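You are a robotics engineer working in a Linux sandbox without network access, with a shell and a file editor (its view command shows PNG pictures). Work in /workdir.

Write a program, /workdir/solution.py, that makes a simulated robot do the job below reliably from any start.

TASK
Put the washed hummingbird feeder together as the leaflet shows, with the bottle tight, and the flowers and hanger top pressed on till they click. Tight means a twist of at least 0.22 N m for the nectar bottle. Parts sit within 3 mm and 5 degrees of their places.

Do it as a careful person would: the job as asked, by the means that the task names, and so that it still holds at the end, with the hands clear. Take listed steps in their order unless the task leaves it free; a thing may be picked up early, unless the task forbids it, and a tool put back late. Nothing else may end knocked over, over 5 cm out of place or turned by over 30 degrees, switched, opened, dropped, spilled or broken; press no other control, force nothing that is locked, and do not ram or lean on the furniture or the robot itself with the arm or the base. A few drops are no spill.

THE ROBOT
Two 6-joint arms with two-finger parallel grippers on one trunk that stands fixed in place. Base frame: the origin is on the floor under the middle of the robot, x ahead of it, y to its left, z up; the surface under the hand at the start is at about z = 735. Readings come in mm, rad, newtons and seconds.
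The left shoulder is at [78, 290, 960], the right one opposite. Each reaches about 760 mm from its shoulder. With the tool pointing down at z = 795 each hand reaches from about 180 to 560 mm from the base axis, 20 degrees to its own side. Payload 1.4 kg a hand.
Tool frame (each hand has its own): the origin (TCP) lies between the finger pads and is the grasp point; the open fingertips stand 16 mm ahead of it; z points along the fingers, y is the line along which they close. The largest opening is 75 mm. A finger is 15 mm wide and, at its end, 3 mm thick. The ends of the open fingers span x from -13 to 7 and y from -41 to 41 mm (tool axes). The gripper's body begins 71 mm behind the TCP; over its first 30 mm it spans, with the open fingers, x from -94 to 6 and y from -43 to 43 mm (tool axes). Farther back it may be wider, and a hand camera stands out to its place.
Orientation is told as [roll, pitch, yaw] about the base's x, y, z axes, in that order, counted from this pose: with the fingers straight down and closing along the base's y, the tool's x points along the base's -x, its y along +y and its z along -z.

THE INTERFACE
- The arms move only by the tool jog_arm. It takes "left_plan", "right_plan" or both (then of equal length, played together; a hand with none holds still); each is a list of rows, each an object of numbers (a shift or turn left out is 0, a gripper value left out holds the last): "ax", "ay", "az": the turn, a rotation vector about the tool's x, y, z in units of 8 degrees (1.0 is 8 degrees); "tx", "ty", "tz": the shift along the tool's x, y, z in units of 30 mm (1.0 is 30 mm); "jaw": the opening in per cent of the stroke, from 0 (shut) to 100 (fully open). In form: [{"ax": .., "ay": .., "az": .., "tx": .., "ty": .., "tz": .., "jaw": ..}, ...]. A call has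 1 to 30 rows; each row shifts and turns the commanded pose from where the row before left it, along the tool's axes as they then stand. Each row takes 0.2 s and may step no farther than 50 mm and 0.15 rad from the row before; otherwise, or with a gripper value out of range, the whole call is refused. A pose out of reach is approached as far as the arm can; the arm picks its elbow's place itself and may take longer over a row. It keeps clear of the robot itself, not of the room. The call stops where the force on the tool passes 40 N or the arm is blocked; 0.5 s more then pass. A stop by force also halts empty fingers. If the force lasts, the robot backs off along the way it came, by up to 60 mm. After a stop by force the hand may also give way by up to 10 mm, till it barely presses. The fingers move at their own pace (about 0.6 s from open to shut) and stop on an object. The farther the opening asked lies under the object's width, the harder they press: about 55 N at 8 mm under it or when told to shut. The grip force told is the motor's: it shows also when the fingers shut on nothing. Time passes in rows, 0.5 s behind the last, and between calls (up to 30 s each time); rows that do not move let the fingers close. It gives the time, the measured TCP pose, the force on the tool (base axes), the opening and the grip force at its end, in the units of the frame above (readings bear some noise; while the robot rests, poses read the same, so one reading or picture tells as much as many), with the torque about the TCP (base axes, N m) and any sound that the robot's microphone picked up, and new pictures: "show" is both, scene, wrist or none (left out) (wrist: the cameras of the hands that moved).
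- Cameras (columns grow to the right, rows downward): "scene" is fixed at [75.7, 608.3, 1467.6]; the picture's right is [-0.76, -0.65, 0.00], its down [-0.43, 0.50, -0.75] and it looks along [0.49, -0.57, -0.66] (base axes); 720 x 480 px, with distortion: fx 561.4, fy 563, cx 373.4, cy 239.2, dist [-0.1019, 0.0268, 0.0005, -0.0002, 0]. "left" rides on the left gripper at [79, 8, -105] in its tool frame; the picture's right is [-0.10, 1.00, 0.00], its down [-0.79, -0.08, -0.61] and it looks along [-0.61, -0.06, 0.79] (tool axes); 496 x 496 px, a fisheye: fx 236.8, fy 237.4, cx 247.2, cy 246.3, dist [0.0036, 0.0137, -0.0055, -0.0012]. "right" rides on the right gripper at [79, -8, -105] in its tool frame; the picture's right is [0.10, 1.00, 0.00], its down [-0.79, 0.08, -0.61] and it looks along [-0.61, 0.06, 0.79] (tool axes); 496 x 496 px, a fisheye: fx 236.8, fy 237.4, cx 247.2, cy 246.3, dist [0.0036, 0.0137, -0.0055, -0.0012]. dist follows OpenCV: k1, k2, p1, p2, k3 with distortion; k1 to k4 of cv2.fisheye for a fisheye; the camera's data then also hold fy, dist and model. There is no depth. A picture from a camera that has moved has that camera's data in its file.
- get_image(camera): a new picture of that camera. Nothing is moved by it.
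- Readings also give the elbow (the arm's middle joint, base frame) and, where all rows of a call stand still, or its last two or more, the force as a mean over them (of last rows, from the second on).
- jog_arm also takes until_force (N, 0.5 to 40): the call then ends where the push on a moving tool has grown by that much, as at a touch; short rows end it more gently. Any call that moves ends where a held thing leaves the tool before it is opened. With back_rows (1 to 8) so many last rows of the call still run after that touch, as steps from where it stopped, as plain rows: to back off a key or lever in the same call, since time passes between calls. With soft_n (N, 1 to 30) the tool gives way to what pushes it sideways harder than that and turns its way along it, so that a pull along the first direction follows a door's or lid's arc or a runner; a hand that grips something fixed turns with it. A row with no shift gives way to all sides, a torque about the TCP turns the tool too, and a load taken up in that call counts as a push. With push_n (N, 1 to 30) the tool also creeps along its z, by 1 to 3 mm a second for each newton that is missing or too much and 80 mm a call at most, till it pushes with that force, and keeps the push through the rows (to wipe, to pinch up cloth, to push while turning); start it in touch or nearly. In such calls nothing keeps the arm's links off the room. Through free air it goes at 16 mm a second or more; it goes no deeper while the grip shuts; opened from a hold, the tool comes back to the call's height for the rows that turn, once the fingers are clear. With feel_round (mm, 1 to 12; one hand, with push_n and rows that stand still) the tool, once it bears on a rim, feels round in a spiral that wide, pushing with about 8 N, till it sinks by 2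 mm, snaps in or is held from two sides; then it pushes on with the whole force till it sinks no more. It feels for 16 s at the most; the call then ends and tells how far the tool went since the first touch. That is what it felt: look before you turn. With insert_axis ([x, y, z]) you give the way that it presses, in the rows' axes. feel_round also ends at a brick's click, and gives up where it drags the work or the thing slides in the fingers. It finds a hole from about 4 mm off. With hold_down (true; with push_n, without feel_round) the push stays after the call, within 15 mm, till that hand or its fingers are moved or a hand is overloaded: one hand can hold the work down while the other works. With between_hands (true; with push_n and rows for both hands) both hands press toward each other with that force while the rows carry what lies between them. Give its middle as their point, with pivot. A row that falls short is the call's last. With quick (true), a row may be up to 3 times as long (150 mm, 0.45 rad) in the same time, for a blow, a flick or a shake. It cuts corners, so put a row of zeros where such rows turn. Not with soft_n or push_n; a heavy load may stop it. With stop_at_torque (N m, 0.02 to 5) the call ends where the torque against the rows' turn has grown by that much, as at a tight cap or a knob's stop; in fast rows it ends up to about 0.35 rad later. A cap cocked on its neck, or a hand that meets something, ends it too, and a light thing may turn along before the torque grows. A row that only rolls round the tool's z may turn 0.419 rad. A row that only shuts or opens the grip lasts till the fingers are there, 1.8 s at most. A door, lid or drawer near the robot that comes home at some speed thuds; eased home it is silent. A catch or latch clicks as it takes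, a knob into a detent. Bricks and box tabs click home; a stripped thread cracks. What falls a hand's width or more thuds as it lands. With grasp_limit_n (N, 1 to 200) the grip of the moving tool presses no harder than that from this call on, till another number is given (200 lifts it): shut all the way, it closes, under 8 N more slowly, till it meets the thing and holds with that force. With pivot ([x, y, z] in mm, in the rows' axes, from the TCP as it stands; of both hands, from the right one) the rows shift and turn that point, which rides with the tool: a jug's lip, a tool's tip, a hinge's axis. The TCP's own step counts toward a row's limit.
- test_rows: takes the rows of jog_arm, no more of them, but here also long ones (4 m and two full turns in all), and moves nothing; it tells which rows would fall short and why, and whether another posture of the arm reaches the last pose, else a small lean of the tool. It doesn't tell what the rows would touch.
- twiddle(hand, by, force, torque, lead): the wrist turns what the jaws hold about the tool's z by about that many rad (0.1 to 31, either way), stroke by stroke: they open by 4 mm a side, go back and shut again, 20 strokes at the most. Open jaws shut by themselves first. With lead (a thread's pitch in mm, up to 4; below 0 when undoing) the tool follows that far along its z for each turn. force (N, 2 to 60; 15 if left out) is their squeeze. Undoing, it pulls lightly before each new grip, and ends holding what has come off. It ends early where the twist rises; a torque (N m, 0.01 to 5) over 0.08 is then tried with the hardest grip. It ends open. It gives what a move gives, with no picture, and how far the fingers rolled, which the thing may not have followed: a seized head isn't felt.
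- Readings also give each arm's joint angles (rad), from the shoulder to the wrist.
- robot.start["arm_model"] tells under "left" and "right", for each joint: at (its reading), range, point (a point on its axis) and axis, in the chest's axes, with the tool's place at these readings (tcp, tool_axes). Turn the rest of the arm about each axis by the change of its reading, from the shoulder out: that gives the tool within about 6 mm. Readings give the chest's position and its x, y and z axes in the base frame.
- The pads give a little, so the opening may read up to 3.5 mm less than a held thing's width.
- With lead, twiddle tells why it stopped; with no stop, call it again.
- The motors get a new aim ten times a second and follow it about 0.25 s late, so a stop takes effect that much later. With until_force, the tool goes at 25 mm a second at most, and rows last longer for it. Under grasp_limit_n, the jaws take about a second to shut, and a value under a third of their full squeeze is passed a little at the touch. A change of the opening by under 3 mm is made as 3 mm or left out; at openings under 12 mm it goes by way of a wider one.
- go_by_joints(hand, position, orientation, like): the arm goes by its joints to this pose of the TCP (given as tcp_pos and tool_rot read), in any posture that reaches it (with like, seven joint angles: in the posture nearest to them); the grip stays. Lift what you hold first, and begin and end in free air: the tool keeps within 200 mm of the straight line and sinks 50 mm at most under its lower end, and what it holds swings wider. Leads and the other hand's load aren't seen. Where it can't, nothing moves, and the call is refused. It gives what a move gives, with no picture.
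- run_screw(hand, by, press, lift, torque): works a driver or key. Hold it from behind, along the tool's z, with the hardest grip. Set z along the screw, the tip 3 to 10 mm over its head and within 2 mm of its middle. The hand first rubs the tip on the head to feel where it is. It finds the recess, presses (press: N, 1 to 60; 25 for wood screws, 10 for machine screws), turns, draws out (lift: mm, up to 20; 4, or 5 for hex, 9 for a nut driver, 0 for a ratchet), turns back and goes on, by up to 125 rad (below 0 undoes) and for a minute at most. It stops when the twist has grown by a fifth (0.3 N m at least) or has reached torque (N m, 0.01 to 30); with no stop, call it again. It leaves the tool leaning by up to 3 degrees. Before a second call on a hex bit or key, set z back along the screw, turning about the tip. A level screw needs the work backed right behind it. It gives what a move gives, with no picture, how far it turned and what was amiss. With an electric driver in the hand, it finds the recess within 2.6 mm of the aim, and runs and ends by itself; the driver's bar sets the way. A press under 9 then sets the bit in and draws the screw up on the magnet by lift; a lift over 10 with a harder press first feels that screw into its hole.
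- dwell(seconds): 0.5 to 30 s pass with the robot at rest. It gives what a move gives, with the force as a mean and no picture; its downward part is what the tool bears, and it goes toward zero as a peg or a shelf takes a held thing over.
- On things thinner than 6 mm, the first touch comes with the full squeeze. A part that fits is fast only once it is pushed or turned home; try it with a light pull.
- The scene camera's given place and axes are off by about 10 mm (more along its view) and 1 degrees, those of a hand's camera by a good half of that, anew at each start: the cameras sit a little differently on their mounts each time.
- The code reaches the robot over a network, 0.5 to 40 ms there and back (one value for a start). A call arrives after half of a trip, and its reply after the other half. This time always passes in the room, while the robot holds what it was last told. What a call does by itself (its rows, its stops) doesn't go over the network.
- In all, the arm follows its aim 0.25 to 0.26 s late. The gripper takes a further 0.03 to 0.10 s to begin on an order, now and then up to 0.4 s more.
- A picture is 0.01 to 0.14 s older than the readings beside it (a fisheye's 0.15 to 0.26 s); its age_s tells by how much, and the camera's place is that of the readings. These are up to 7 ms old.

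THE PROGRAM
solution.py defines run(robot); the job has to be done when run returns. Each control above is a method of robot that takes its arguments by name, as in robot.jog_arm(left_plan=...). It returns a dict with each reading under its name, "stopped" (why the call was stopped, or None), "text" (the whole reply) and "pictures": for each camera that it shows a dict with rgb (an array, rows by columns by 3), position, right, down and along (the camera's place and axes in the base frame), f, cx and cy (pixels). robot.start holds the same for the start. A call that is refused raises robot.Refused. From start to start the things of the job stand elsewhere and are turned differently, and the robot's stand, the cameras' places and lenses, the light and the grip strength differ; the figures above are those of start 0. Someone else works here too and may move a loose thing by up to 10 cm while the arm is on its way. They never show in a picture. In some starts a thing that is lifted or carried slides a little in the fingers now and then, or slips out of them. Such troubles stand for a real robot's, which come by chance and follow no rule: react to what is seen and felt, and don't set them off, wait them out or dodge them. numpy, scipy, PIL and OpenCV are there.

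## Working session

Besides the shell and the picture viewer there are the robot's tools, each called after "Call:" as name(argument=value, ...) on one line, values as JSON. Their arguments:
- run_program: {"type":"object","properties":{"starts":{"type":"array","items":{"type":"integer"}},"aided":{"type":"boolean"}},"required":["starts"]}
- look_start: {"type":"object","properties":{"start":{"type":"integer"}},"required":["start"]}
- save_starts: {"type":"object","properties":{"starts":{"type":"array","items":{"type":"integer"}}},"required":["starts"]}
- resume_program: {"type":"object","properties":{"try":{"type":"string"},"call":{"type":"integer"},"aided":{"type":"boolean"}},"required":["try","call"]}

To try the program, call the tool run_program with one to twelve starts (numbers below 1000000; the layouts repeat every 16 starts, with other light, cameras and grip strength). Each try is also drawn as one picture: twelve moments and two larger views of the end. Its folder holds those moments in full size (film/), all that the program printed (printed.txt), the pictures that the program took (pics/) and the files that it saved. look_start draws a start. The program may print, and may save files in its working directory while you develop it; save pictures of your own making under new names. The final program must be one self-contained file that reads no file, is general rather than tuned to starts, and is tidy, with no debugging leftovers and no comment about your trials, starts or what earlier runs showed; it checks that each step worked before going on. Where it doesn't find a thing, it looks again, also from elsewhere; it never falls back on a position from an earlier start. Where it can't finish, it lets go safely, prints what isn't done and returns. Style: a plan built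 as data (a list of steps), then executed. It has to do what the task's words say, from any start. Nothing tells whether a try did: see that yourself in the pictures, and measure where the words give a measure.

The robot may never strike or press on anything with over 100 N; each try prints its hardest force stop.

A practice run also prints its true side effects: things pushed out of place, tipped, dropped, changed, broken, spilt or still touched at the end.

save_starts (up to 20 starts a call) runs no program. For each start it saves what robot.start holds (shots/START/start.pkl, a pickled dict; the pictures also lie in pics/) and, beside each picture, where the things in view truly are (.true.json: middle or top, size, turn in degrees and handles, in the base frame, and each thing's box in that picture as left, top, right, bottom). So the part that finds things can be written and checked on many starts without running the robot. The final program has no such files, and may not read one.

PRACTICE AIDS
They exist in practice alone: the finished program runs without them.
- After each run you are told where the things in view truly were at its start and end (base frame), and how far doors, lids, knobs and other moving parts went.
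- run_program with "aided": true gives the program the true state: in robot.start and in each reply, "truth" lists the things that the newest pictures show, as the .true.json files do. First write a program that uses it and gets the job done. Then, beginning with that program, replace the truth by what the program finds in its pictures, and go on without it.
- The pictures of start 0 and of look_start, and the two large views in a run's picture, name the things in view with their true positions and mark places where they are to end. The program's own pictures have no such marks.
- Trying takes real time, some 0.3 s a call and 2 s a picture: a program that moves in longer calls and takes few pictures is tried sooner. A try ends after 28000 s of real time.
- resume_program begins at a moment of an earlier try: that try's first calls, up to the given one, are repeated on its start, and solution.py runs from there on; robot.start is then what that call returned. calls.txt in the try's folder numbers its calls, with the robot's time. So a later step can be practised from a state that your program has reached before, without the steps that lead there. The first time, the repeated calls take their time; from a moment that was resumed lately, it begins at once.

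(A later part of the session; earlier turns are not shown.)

View /workdir/tmp/leaf.png

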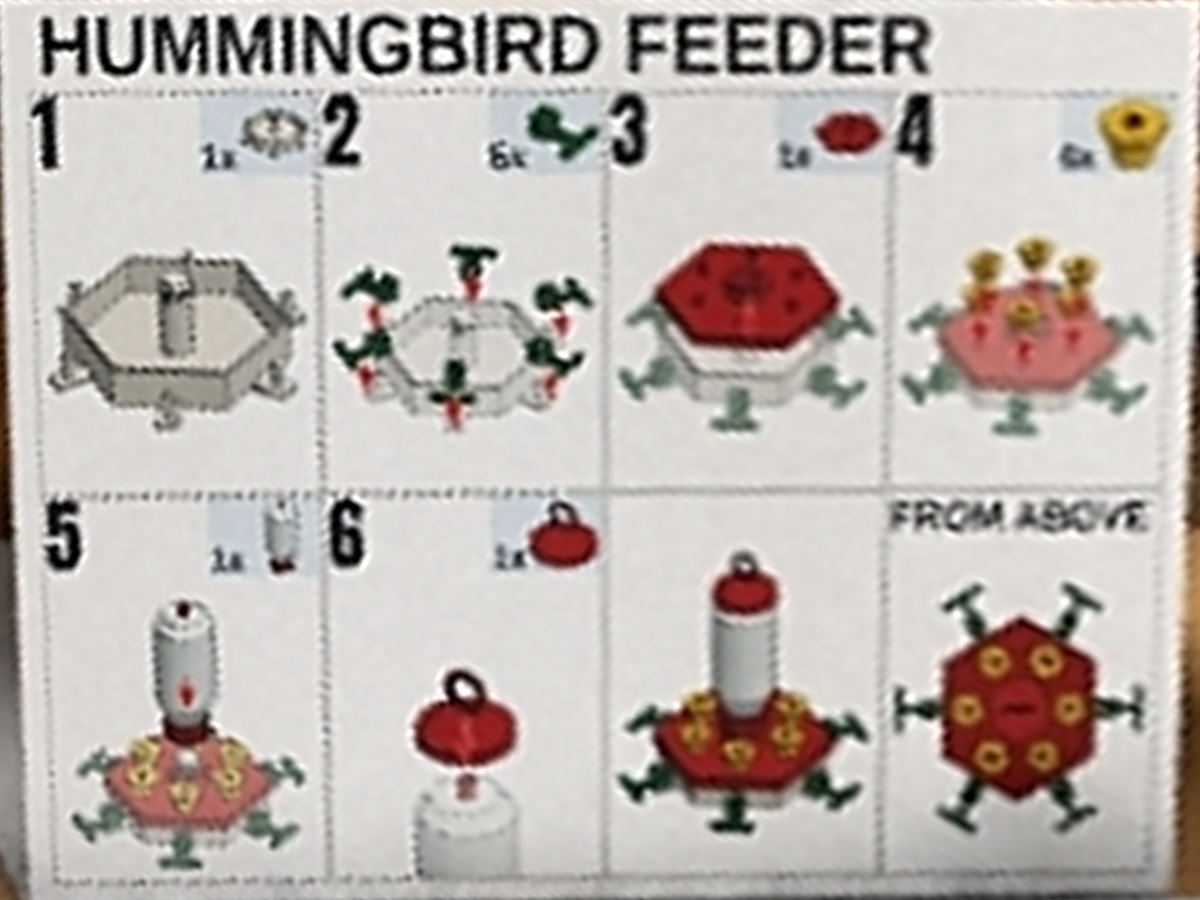

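View /workdir/tmp/m1.png

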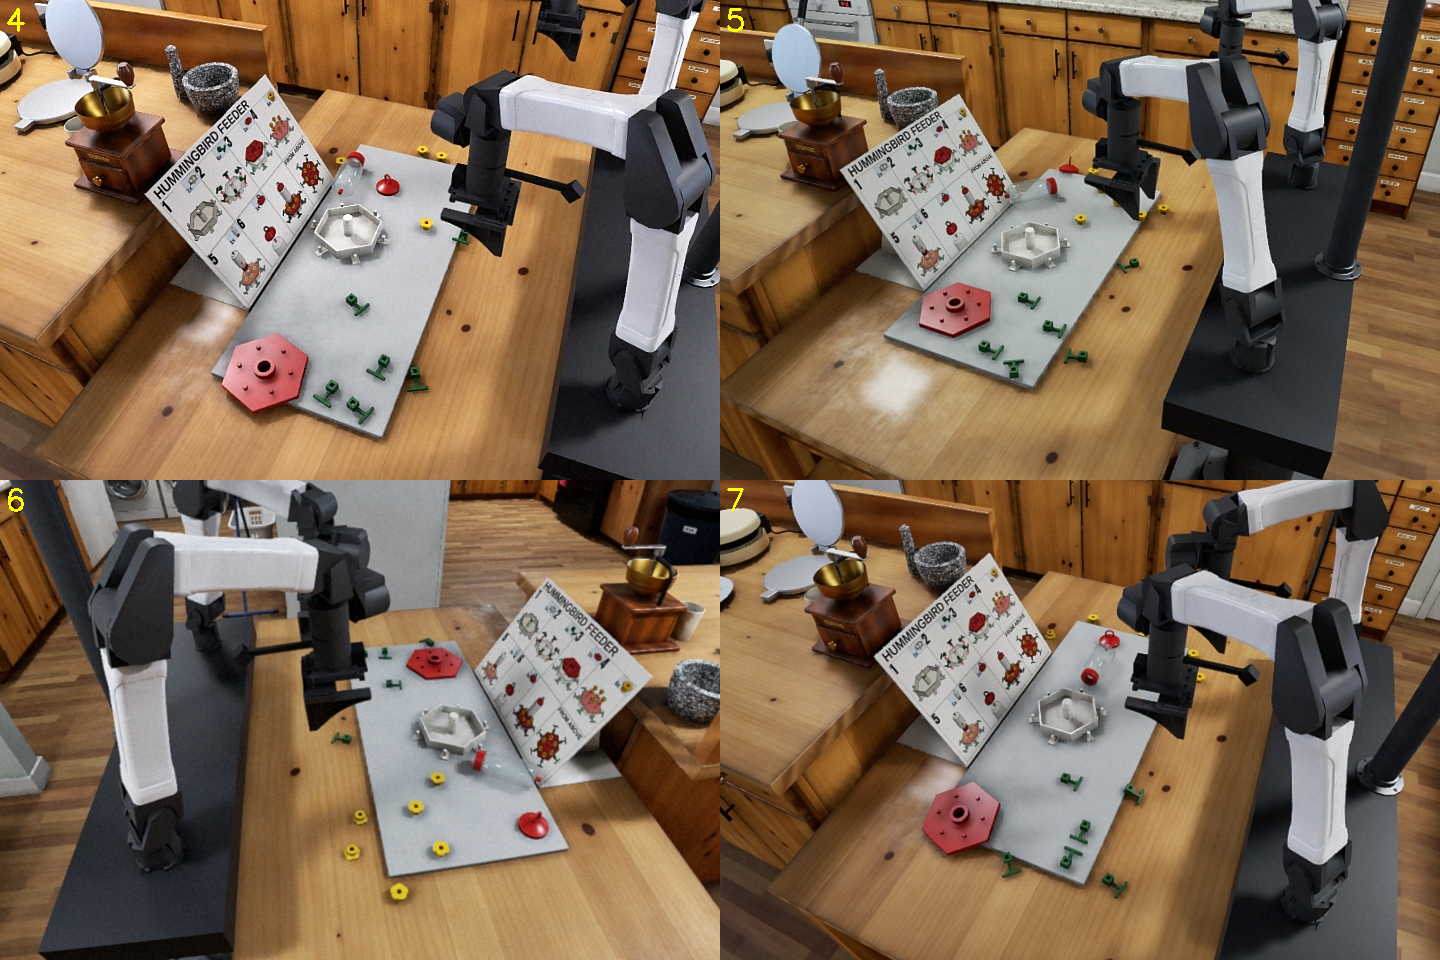

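View /workdir/tmp/m2.png

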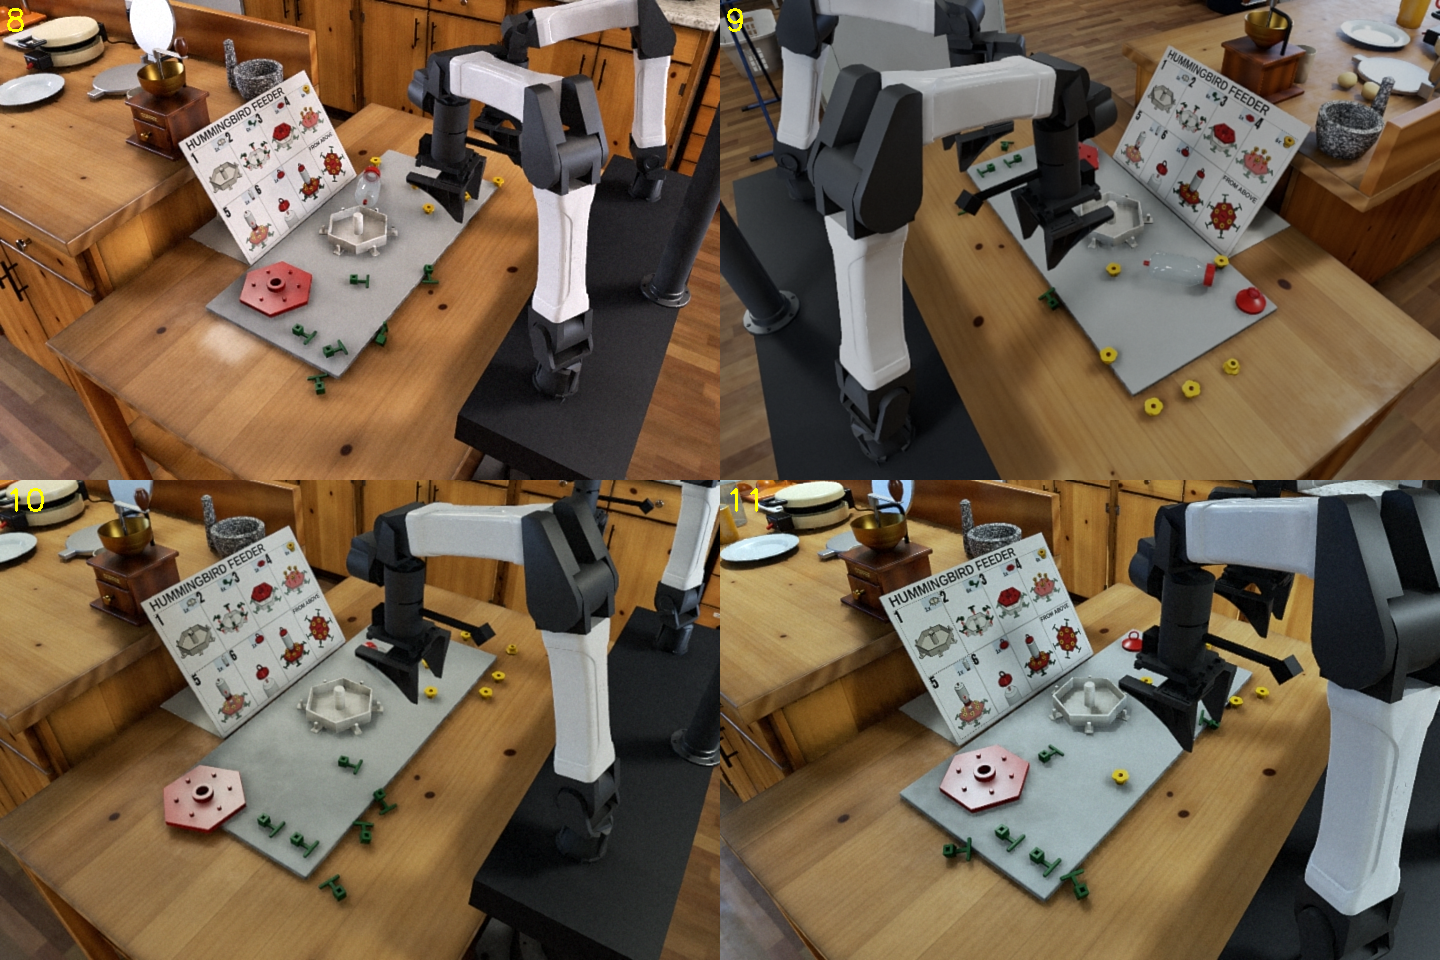

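View /workdir/tmp/m3.png

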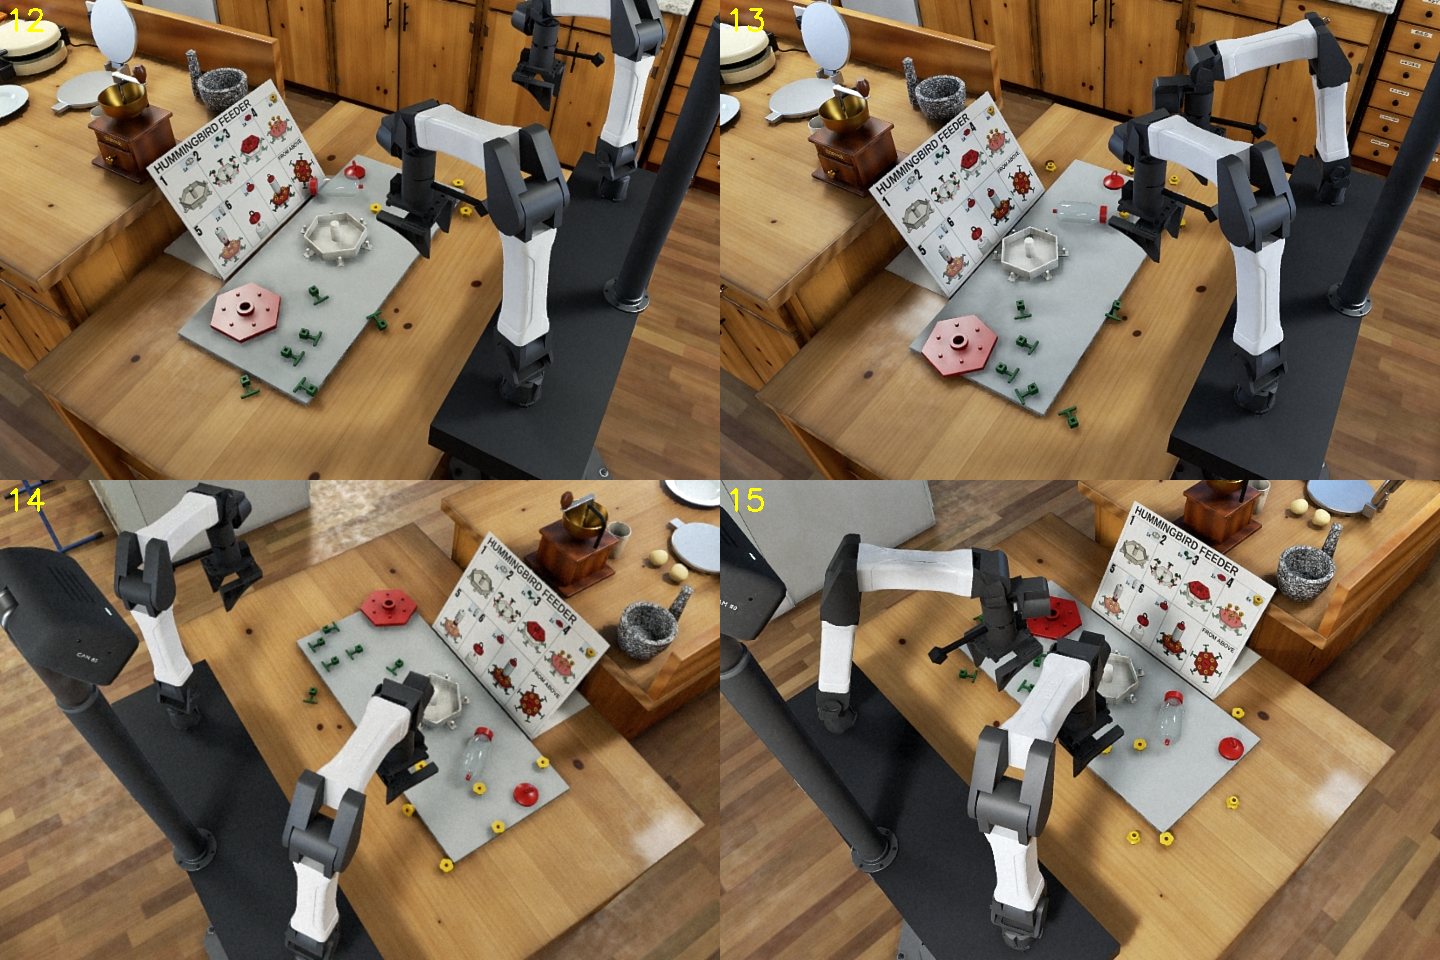

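```bash
cd /workdir; mkdir -p dev; cat > solution.py <<'E'
import numpy as np, os, sys, time, pickle
from scipy.spatial.transform import Rotation as Rot
R0=np.diag([-1.,1,-1])
def pose(r,h):
    T=np.eye(4); T[:3,:3]=Rot.from_euler('xyz',r[h+'_tool_rot']).as_matrix()@R0; T[:3,3]=r[h+'_tcp_pos']; return T
def rows(A,B,jaw=None,step=40,ang=0.13):
    rv=Rot.from_matrix(A[:3,:3].T@B[:3,:3]).as_rotvec(); d=B[:3,3]-A[:3,3]
    n=int(max(1,np.ceil(np.linalg.norm(d)/step),np.ceil(np.linalg.norm(rv)/ang)))
    out=[]
    for i in range(n):
        R=A[:3,:3]@Rot.from_rotvec(rv*i/n).as_matrix()
        t=R.T@d/n/30; a=np.degrees(rv)/n/8
        out.append(dict(ax=a[0],ay=a[1],az=a[2],tx=t[0],ty=t[1],tz=t[2]))
    return out
def mk(p,rpy):
    T=np.eye(4); T[:3,:3]=Rot.from_euler('xyz',rpy,degrees=True).as_matrix()@R0; T[:3,3]=p; return T
def run(robot):
    print(os.getcwd(), [m for m in dir(robot) if not m.startswith('_')])
    r=robot.start
    print(r.get('truth'))
    cmd=pose(r,'left')
    def show(tag,r):
        print(tag,r['t'],r['left_tcp_pos'],r['left_tool_rot'],r['left_ft_force'],r['left_moment'],r['left_joint angles'],r['stopped'])
    for k in range(3):
        r=robot.jog_arm(left_plan=[{}]); show('zero',r)
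    print(r['text'], list(r.keys()))
    B=mk([450,250,860],[0,0,0])
    r=robot.jog_arm(left_plan=rows(cmd,B),show='wrist'); show('B',r); cmd=B
    print(r['text'])
    for k in range(3):
        r=robot.jog_arm(left_plan=[{}]); show('zero',r)
    for ax in ['tx','ty','tz']:
        for s in [1,-1]:
            for k in range(6):
                r=robot.jog_arm(left_plan=[{ax:s/30}]); show(ax+str(s),r)
    r=robot.dwell(seconds=2); show('dwell',r)
    print(r['text'])
    r=robot.test_rows(left_plan=rows(cmd,mk([650,0,800],[0,0,0]))); print(r['text'], r.keys())
    for p,rpy in [([480,290,810],[0,-20,0]),([560,240,830],[0,-35,0]),([540,60,850],[0,-35,-25]),([560,20,900],[0,-70,-25])]:
        B=mk(p,rpy)
        r=robot.jog_arm(left_plan=rows(cmd,B)+[{}],show='both'); show('B',r); cmd=B
        print(p,np.radians(rpy))
    r=robot.get_image(camera='left'); print(r['text'],r.keys())
E
```

```text
(no output)
```

Call:
run_program(starts=[0], aided=true)

```text
start 0: the program ran to its end; ended at 40 s after 50 calls; force stops 0; side effects: none; picture: runs/003_start0/film.png
truly, at the start (base frame, mm): nectar dish middle [613.0, -9.0, 773.0], turned 98.0 degrees; feeder cover middle [640.0, 235.0, 758.0], turned -90.0 degrees; perch middle [518.0, 305.0, 754.0], turned 180.0 degrees; perch middle [366.0, 256.0, 742.0], turned -111.0 degrees; perch middle [577.0, 127.0, 754.0], turned -78.0 degrees; perch middle [431.0, 265.0, 754.0], turned -18.0 degrees; perch middle [498.0, 375.0, 747.0], turned -30.0 degrees; perch middle [353.0, -66.0, 742.0], turned 100.0 degrees; feeding flower middle [515.0, -201.0, 755.0], turned -163.0 degrees; feeding flower middle [477.0, -289.0, 755.0], turned 21.0 degrees; feeding flower middle [498.0, -393.0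, 743.0], turned 173.0 degrees; feeding flower middle [601.0, -395.0, 743.0], turned 34.0 degrees; feeding flower middle [391.0, -262.0, 743.0], turned -143.0 degrees; feeding flower middle [517.0, -337.0, 755.0], turned -179.0 degrees; nectar bottle middle [655.0, -200.0, 814.0], turned -90.0 degrees; hanger top middle [602.0, -273.0, 769.0], turned -9.0 degrees
truly, at the end (base frame, mm): nectar dish middle [613.0, -9.0, 773.0], turned 98.0 degrees; feeder cover middle [640.0, 235.0, 758.0], turned -90.0 degrees; perch middle [518.0, 305.0, 754.0], turned 180.0 degrees; perch middle [366.0, 256.0, 742.0], turned -111.0 degrees; perch middle [577.0, 127.0, 754.0], turned -78.0 degrees; perch middle [431.0, 265.0, 754.0], turned -18.0 degrees; perch middle [498.0, 375.0, 747.0], turned -30.0 degrees; perch middle [353.0, -66.0, 742.0], turned 100.0 degrees; feeding flower middle [515.0, -201.0, 755.0], turned -163.0 degrees; feeding flower middle [477.0, -289.0, 755.0], turned 21.0 degrees; feeding flower middle [498.0, -393.0, 743.0], turned 173.0 degrees; feeding flower middle [601.0, -395.0, 743.0], turned 34.0 degrees; feeding flower middle [391.0, -262.0, 743.0], turned -143.0 degrees; feeding flower middle [517.0, -337.0, 755.0], turned -179.0 degrees; nectar bottle middle [655.0, -200.0, 814.0], turned -90.0 degrees; hanger top middle [602.0, -273.0, 769.0], turned -9.0 degrees
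.05, -0.01, -0.01] [0.112, 0.709, 0.0, 1.353, 1.077, 1.574, 0.113] None
tz-1 30.2 [449.6, 250.6, 857.4] [0.002, 0.0, 0.0] [-0.9, 0.4, 0.1] [0.02, 0.04, -0.03] [0.113, 0.709, 0.0, 1.353, 1.079, 1.574, 0.115] None
tz-1 30.9 [449.0, 250.5, 857.5] [0.003, 0.002, 0.0] [-0.9, 0.4, 0.6] [-0.01, -0.01, 0.05] [0.115, 0.709, 0.0, 1.353, 1.082, 1.573, 0.115] None
tz-1 31.6 [449.0, 250.5, 857.5] [0.003, 0.002, 0.0] [-0.8, 0.5, 0.0] [0.03, -0.04, 0.01] [0.115, 0.709, 0.0, 1.353, 1.082, 1.573, 0.115] None
dwell 34.1 [449.1, 250.5, 857.5] [0.003, 0.002, 0.0] [-0.6, -0.6, 0.4] [-0.03, -0.02, 0.01] [0.115, 0.709, 0.0, 1.353, 1.082, 1.573, 0.115] None
t: 34.1
left_tcp_pos: [449.1, 250.5, 857.5]
left_tool_rot: [0.003, 0.002, 0.0]
left_ft_force: [-0.6, -0.6, 0.4]
left_mean force: [-0.1, 0.12, -0.19]
left_moment: [-0.03, -0.02, 0.01]
left_width: 75.0
left_grip_force: 0.0
left_joint angles: [0.115, 0.709, 0.0, 1.353, 1.082, 1.573, 0.115]
left_elbow: [251.0, 278.0, 1160.0]
right_tcp_pos: [252.6, -475.6, 966.3]
right_tool_rot: [-0.018, 0.0, 0.0]
right_ft_force: [-0.4, 0.5, -0.4]
right_mean force: [-0.03, -0.02, 0.0]
right_moment: [0.0, -0.04, 0.0]
right_width: 75.0
right_grip_force: 0.0
right_joint angles: [-0.63, 0.079, 0.0, 1.798, 1.255, 1.585, -0.63]
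right_elbow: [93.0, -324.1, 1223.0]
chest position: [0.0, 0.0, 960.1]
chest axes: [[1.0, 0.0, 0.0], [0.0, 1.0, 0.0], [0.0, 0.0, 1.0]]
left hand would fall short: row 4, 5, 6, 7, 8, 9 (row 4: joint 4 at its end (1 is at the shoulder); short by 29.0 mm and 0.0 rad; no clear posture reaches the last pose from here) dict_keys(['stopped', 'text', 'left hand would fall short', 'truth', 'pictures'])
B 35.4 [480.1, 287.9, 809.1] [0.002, -0.341, 0.002] [0.9, -0.5, -0.6] [-0.03, -0.01, 0.02] [0.03, 0.583, 0.0, 1.77, 0.449, 1.583, 0.031] None
[480, 290, 810] [ 0.         -0.34906585  0.        ]
B 36.7 [557.7, 240.2, 832.7] [-0.005, -0.606, -0.002] [-2.1, 0.6, 0.3] [-0.01, 0.0, -0.02] [0.133, 0.639, 0.0, 1.651, 0.248, 1.641, 0.108] None
[560, 240, 830] [ 0.         -0.61086524  0.        ]
B 38.5 [538.5, 60.7, 850.6] [0.003, -0.614, -0.435] [1.7, -0.3, 0.0] [-0.01, -0.04, -0.02] [0.468, 0.724, 0.0, 1.431, 0.372, 1.593, 0.028] None
[540, 60, 850] [ 0.         -0.61086524 -0.43633231]
B 40.2 [560.4, 18.9, 899.6] [-0.023, -1.22, -0.417] [0.4, 0.2, -0.8] [-0.02, -0.04, -0.01] [0.534, 0.586, 0.0, 1.894, -0.557, 1.66, 0.04] None
[560, 20, 900] [ 0.         -1.22173048 -0.43633231]
taken dict_keys(['stopped', 'text', 'taken', 'truth', 'pictures'])
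```

```bash
cd /workdir; ls runs/003_start0 runs/003_start0/*/; cut -c1-400 runs/003_start0/printed.txt | grep -v '^right_' | head -95; head -5 runs/003_start0/calls.txt
```

```text
runs/003_start0:
calls.txt
film
film.png
pics
printed.txt
solution.py

runs/003_start0/film/:
00_0s.png
01_5s.png
02_10s.png
03_16s.png
04_21s.png
05_27s.png
06_34s.png
07_35s.png
08_37s.png
09_38s.png
10_40s.png
11_40s.png

runs/003_start0/pics/:
000_left.json
000_left.png
000_right.json
000_right.png
000_scene.json
000_scene.png
004_left.json
004_left.png
052_left.json
052_left.png
052_scene.json
052_scene.png
053_left.json
053_left.png
053_scene.json
053_scene.png
054_left.json
054_left.png
054_scene.json
054_scene.png
055_left.json
055_left.png
055_scene.json
055_scene.png
056_left.json
056_left.png
/workdir/runs/003_start0 ['Refused', 'start']
[{'name': 'nectar dish', 'centre': [613.0, -9.0, 773.0], 'size': [180.0, 164.0, 53.0], 'yaw': 98.0, 'tilt': 0, 'foot_top_z': [747.0, 800.0]}, {'name': 'feeder cover', 'centre': [640.0, 235.0, 758.0], 'size': [138.0, 159.0, 22.0], 'yaw': -90.0, 'tilt': 0, 'foot_top_z': [747.0, 769.0]}, {'name': 'perch', 'centre': [518.0, 305.0, 754.0], 'size': [40.0, 38.0, 15.0], 'yaw': 180.0, 'tilt': 0, 'foot_top_
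zero 0.7 [298.2, 145.0, 968.0] [0.005, 0.017, -0.002] [-0.4, -0.4, -0.4] [-0.01, 0.01, -0.01] [0.501, 0.206, 0.0, 1.648, 1.306, 1.567, 0.499] None
zero 1.4 [298.2, 145.0, 968.0] [0.005, 0.017, -0.002] [-1.0, -1.0, -0.2] [0.01, 0.01, 0.02] [0.501, 0.206, 0.0, 1.648, 1.306, 1.567, 0.499] None
zero 2.1 [298.2, 145.0, 968.0] [0.005, 0.017, -0.002] [-0.2, 0.3, -0.3] [0.02, 0.01, 0.01] [0.501, 0.206, 0.0, 1.648, 1.306, 1.567, 0.499] None
t: 2.1
left_tcp_pos: [298.2, 145.0, 968.0]
left_tool_rot: [0.005, 0.017, -0.002]
left_ft_force: [-0.2, 0.3, -0.3]
left_mean force: [-0.12, -0.13, -0.23]
left_moment: [0.02, 0.01, 0.01]
left_width: 75.0
left_grip_force: 0.0
left_joint angles: [0.501, 0.206, 0.0, 1.648, 1.306, 1.567, 0.499]
left_elbow: [125.0, 264.2, 1218.0]
left joints allow a turn about the tool's z of: [2.618, -1.571]
chest position: [0.0, 0.0, 960.1]
chest axes: [[1.0, 0.0, 0.0], [0.0, 1.0, 0.0], [0.0, 0.0, 1.0]] ['stopped', 'text', 't', 'left_tcp_pos', 'left_tool_rot', 'left_ft_force', 'left_mean force', 'left_moment', 'left_width', 'left_grip_force', 'left_joint angles', 'left_elbow', 'right_tcp_pos', 'right_tool_rot', 'right_ft_force', 'right_mean force', 'right_moment', 'right_width', 'right_grip_force', 'right_joint angles', 'right_elbow'
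B 3.8 [446.8, 249.1, 861.1] [0.003, 0.003, 0.002] [-0.8, -0.3, 0.5] [0.05, 0.0, 0.03] [0.119, 0.7, 0.0, 1.354, 1.091, 1.573, 0.12] None
t: 3.8
left_tcp_pos: [446.8, 249.1, 861.1]
left_tool_rot: [0.003, 0.003, 0.002]
left_ft_force: [-0.8, -0.3, 0.5]
left_moment: [0.05, 0.0, 0.03]
left_width: 75.0
left_grip_force: 0.1
left_joint angles: [0.119, 0.7, 0.0, 1.354, 1.091, 1.573, 0.12]
left_elbow: [248.9, 276.9, 1162.0]
left joints allow a turn about the tool's z of: [2.269, -1.92]
chest position: [0.0, 0.0, 960.1]
chest axes: [[1.0, 0.0, 0.0], [0.0, 1.0, 0.0], [0.0, 0.0, 1.0]]
zero 4.5 [446.9, 249.1, 861.3] [0.003, 0.003, 0.002] [-0.5, -1.1, -0.4] [-0.01, 0.01, -0.04] [0.119, 0.7, 0.0, 1.354, 1.091, 1.573, 0.12] None
zero 5.2 [447.0, 249.1, 861.3] [0.003, 0.003, 0.002] [0.1, -0.7, -0.6] [0.02, 0.02, 0.02] [0.119, 0.7, 0.0, 1.354, 1.091, 1.573, 0.12] None
zero 6.0 [447.0, 249.1, 861.3] [0.003, 0.003, 0.002] [-0.6, -0.8, -0.2] [-0.01, 0.0, 0.06] [0.119, 0.7, 0.0, 1.354, 1.091, 1.573, 0.12] None
tx1 6.8 [447.5, 248.4, 860.2] [0.002, 0.0, 0.002] [-2.6, 0.3, -0.8] [-0.02, 0.01, -0.02] [0.12, 0.7, 0.0, 1.358, 1.084, 1.573, 0.12] None
tx1 7.5 [447.4, 248.9, 860.3] [0.002, -0.002, 0.002] [1.2, -0.5, 0.3] [0.05, 0.01, 0.01] [0.119, 0.698, 0.0, 1.36, 1.082, 1.573, 0.12] None
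tx1 8.3 [446.3, 249.7, 859.6] [0.003, 0.002, 0.002] [2.8, -0.5, -1.0] [-0.02, 0.0, 0.02] [0.117, 0.696, 0.0, 1.365, 1.082, 1.574, 0.119] None
tx1 9.0 [446.1, 249.5, 859.3] [0.004, 0.003, 0.002] [0.7, -0.8, 0.5] [-0.03, 0.04, -0.02] [0.119, 0.698, 0.0, 1.365, 1.082, 1.574, 0.119] None
tx1 9.7 [445.1, 249.5, 858.4] [0.004, 0.005, 0.002] [0.2, 0.0, -0.6] [0.04, 0.0, 0.03] [0.119, 0.696, 0.0, 1.37, 1.08, 1.573, 0.119] None
tx1 10.4 [443.5, 249.5, 857.7] [0.003, 0.007, 0.002] [0.1, 0.0, 0.3] [0.0, 0.01, -0.03] [0.119, 0.693, 0.0, 1.382, 1.075, 1.573, 0.119] None
tx-1 11.1 [443.6, 250.0, 857.6] [0.003, 0.007, 0.002] [-1.0, -0.2, 0.7] [-0.03, -0.02, -0.01] [0.117, 0.693, 0.0, 1.381, 1.075, 1.573, 0.119] None
tx-1 11.8 [444.6, 249.9, 858.3] [0.004, 0.004, 0.0] [-0.6, 0.4, 0.3] [0.01, -0.01, 0.0] [0.117, 0.693, 0.0, 1.377, 1.075, 1.574, 0.119] None
tx-1 12.5 [445.9, 249.7, 859.5] [0.004, 0.0, 0.0] [-1.1, 0.4, 0.0] [-0.01, 0.02, 0.0] [0.117, 0.693, 0.0, 1.372, 1.077, 1.574, 0.119] None
tx-1 13.2 [446.3, 249.0, 859.6] [0.002, -0.002, 0.0] [-1.6, -0.4, -1.0] [-0.03, -0.01, 0.01] [0.119, 0.695, 0.0, 1.37, 1.077, 1.573, 0.119] None
tx-1 13.9 [448.0, 249.4, 860.6] [0.001, -0.004, 0.0] [-0.9, -1.2, -0.3] [0.04, 0.0, 0.01] [0.117, 0.696, 0.0, 1.36, 1.08, 1.573, 0.119] None
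tx-1 14.6 [448.9, 249.9, 861.3] [0.001, -0.005, 0.002] [-2.8, 0.4, 0.2] [0.01, -0.02, 0.02] [0.117, 0.698, 0.0, 1.353, 1.086, 1.574, 0.119] None
ty1 15.3 [449.4, 250.0, 861.3] [0.001, -0.005, 0.002] [-0.6, 0.5, 0.1] [0.02, -0.01, 0.01] [0.117, 0.7, 0.0, 1.351, 1.086, 1.574, 0.117] None
ty1 16.0 [450.0, 250.5, 861.7] [0.002, -0.007, 0.001] [1.4, -0.5, 0.7] [0.01, 0.0, 0.04] [0.113, 0.702, 0.0, 1.347, 1.087, 1.574, 0.115] None
ty1 16.8 [450.0, 251.8, 861.4] [0.002, -0.005, 0.002] [-1.9, -0.7, -0.7] [-0.02, -0.03, 0.02] [0.112, 0.702, 0.0, 1.347, 1.087, 1.574, 0.113] None
ty1 17.5 [450.0, 251.7, 861.5] [0.002, -0.005, 0.002] [-0.5, -0.3, 0.5] [-0.01, 0.03, 0.02] [0.112, 0.702, 0.0, 1.347, 1.087, 1.574, 0.113] None
ty1 18.2 [450.2, 253.3, 861.6] [0.002, -0.005, 0.002] [0.2, -0.3, 0.5] [0.03, 0.0, -0.01] [0.108, 0.702, 0.0, 1.347, 1.087, 1.574, 0.108] None
ty1 18.9 [450.4, 255.0, 861.6] [0.002, -0.005, 0.0] [-1.1, 0.1, -0.7] [-0.01, 0.0, -0.02] [0.105, 0.702, 0.0, 1.347, 1.087, 1.574, 0.105] None
ty-1 19.6 [450.4, 253.9, 861.6] [0.002, -0.005, -0.002] [1.4, -0.5, 0.6] [-0.02, 0.02, -0.02] [0.106, 0.702, 0.0, 1.347, 1.087, 1.574, 0.106] None
ty-1 20.3 [450.3, 254.0, 861.4] [0.002, -0.005, -0.002] [-0.5, 0.2, -0.4] [0.03, 0.0, 0.01] [0.106, 0.702, 0.0, 1.347, 1.087, 1.574, 0.105] None
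ty-1 21.0 [450.4, 253.5, 861.3] [0.002, -0.005, -0.002] [-0.1, 0.0, 0.5] [-0.02, 0.03, 0.03] [0.108, 0.702, 0.0, 1.349, 1.086, 1.574, 0.106] None
ty-1 21.7 [450.1, 252.7, 861.2] [0.002, -0.003, -0.002] [-0.8, 0.3, 0.1] [0.0, 0.03, 0.02] [0.11, 0.703, 0.0, 1.347, 1.087, 1.574, 0.106] None
ty-1 22.4 [450.1, 252.5, 861.2] [0.002, -0.005, -0.002] [-1.0, 0.6, 0.0] [-0.02, -0.03, -0.04] [0.11, 0.702, 0.0, 1.347, 1.087, 1.574, 0.108] None
ty-1 23.2 [449.9, 251.3, 861.0] [0.002, -0.003, -0.002] [-1.7, 0.0, -1.3] [-0.01, 0.02, -0.03] [0.113, 0.703, 0.0, 1.347, 1.087, 1.574, 0.112] None
tz1 23.9 [450.0, 250.5, 861.0] [0.002, -0.005, -0.002] [-0.2, -0.1, 0.4] [0.05, -0.04, 0.05] [0.115, 0.702, 0.0, 1.349, 1.086, 1.573, 0.113] None
tz1 24.6 [450.0, 250.7, 860.5] [0.002, -0.005, -0.002] [-0.1, -0.8, 0.0] [0.0, 0.01, -0.01] [0.113, 0.702, 0.0, 1.351, 1.084, 1.573, 0.113] None
tz1 25.3 [450.1, 251.2, 859.9] [0.002, -0.005, 0.0] [0.1, 1.3, 0.6] [-0.01, 0.02, 0.0] [0.113, 0.705, 0.0, 1.351, 1.082, 1.573, 0.113] None
tz1 26.0 [450.9, 250.5, 858.8] [0.002, -0.007, 0.0] [-0.1, -0.2, 0.9] [0.04, 0.01, 0.0] [0.113, 0.705, 0.0, 1.351, 1.077, 1.573, 0.113] None
tz1 26.7 [451.2, 250.8, 858.2] [0.002, -0.007, 0.0] [-0.2, -0.4, -0.1] [0.01, 0.05, -0.02] [0.113, 0.707, 0.0, 1.351, 1.075, 1.574, 0.113] None
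tz1 27.4 [451.4, 250.4, 857.5] [0.002, -0.009, 0.0] [0.3, 0.7, 0.8] [-0.01, 0.01, 0.02] [0.115, 0.71, 0.0, 1.351, 1.073, 1.573, 0.113] None
tz-1 28.1 [451.1, 250.2, 857.5] [0.002, -0.007, 0.0] [-0.8, 0.9, -0.4] [0.02, 0.04, -0.01] [0.115, 0.709, 0.0, 1.353, 1.073, 1.573, 0.115] None
tz-1 28.8 [450.3, 250.4, 856.6] [0.002, -0.005, 0.0] [0.2, 0.0, -0.3] [0.0, 0.0, 0.0] [0.115, 0.709, 0.0, 1.356, 1.073, 1.573, 0.115] None
tz-1 29.5 [449.9, 251.3, 857.1] [0.002, -0.002, 0.002] [-0.3, -0.1, -0.1] [0.05, -0.01, -0.01] [0.112, 0.709, 0.0, 1.353, 1.077, 1.574, 0.113] None
tz-1 30.2 [449.6, 250.6, 857.4] [0.002, 0.0, 0.0] [-0.9, 0.4, 0.1] [0.02, 0.04, -0.03] [0.113, 0.709, 0.0, 1.353, 1.079, 1.574, 0.115] None
tz-1 30.9 [449.0, 250.5, 857.5] [0.003, 0.002, 0.0] [-0.9, 0.4, 0.6] [-0.01, -0.01, 0.05] [0.115, 0.709, 0.0, 1.353, 1.082, 1.573, 0.115] None
tz-1 31.6 [449.0, 250.5, 857.5] [0.003, 0.002, 0.0] [-0.8, 0.5, 0.0] [0.03, -0.04, 0.01] [0.115, 0.709, 0.0, 1.353, 1.082, 1.573, 0.115] None
dwell 34.1 [449.1, 250.5, 857.5] [0.003, 0.002, 0.0] [-0.6, -0.6, 0.4] [-0.03, -0.02, 0.01] [0.115, 0.709, 0.0, 1.353, 1.082, 1.573, 0.115] None
t: 34.1
left_tcp_pos: [449.1, 250.5, 857.5]
left_tool_rot: [0.003, 0.002, 0.0]
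left_ft_force: [-0.6, -0.6, 0.4]
left_mean force: [-0.1, 0.12, -0.19]
left_moment: [-0.03, -0.02, 0.01]
left_width: 75.0
left_grip_force: 0.0
left_joint angles: [0.115, 0.709, 0.0, 1.353, 1.082, 1.573, 0.115]
left_elbow: [251.0, 278.0, 1160.0]
chest position: [0.0, 0.0, 960.1]
chest axes: [[1.0, 0.0, 0.0], [0.0, 1.0, 0.0], [0.0, 0.0, 1.0]]
left hand would fall short: row 4, 5, 6, 7, 8, 9 (row 4: joint 4 at its end (1 is at the shoulder); short by 29.0 mm and 0.0 rad; no clear posture reaches the last pose from here) dict_keys(['stopped', 'text', 'left hand would fall short', 'truth', 'pictures'])
B 35.4 [480.1, 287.9, 809.1] [0.002, -0.341, 0.002] [0.9, -0.5, -0.6] [-0.03, -0.01, 0.02] [0.03, 0.583, 0.0, 1.77, 0.449, 1.583, 0.031] None
[480, 290, 810] [ 0.         -0.34906585  0.        ]
B 36.7 [557.7, 240.2, 832.7] [-0.005, -0.606, -0.002] [-2.1, 0.6, 0.3] [-0.01, 0.0, -0.02] [0.133, 0.639, 0.0, 1.651, 0.248, 1.641, 0.108] None
[560, 240, 830] [ 0.         -0.61086524  0.        ]
B 38.5 [538.5, 60.7, 850.6] [0.003, -0.614, -0.435] [1.7, -0.3, 0.0] [-0.01, -0.04, -0.02] [0.468, 0.724, 0.0, 1.431, 0.372, 1.593, 0.028] None
[540, 60, 850] [ 0.         -0.61086524 -0.43633231]
B 40.2 [560.4, 18.9, 899.6] [-0.023, -1.22, -0.417] [0.4, 0.2, -0.8] [-0.02, -0.04, -0.01] [0.534, 0.586, 0.0, 1.894, -0.557, 1.66, 0.04] None
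[560, 20, 900] [ 0.         -1.22173048 -0.43633231]
taken dict_keys(['stopped', 'text', 'taken', 'truth', 'pictures'])
1 0.7 s jog_arm
2 1.4 s jog_arm
3 2.1 s jog_arm
4 3.8 s jog_arm
5 4.5 s jog_arm
```

```bash
cd /workdir; cat > dev/mont.py <<'E'
import sys, cv2, numpy as np
def mont(files,out,cols=2,scale=1.5,crop=None):
    ims=[]
    for f in files:
        im=cv2.imread(f)
        if crop: im=im[crop[1]:crop[3],crop[0]:crop[2]]
        im=cv2.resize(im,None,fx=scale,fy=scale,interpolation=cv2.INTER_CUBIC)
        cv2.putText(im,f.split('/')[-1][:-4],(3,14),0,0.5,(0,255,255),1)
        ims.append(im)
    h=max(i.shape[0] for i in ims); w=max(i.shape[1] for i in ims)
    ims=[np.pad(i,((0,h-i.shape[0]),(0,w-i.shape[1]),(0,0))) for i in ims]
    while len(ims)%cols: ims.append(np.zeros_like(ims[0]))
    cv2.imwrite(out,np.vstack([np.hstack(ims[i:i+cols]) for i in range(0,len(ims),cols)]))
if __name__=='__main__':
    import argparse
    a=argparse.ArgumentParser(); a.add_argument('files',nargs='+'); a.add_argument('-o',default='/workdir/tmp/v.png'); a.add_argument('-c',type=int,default=2); a.add_argument('-s',type=float,default=1.5); a.add_argument('--crop',type=int,nargs=4)
    a=a.parse_args(); mont(a.files,a.o,a.c,a.s,a.crop)
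E
python3 dev/mont.py runs/003_start0/pics/05[2-5]_left.png
```

```text
(no output)
```

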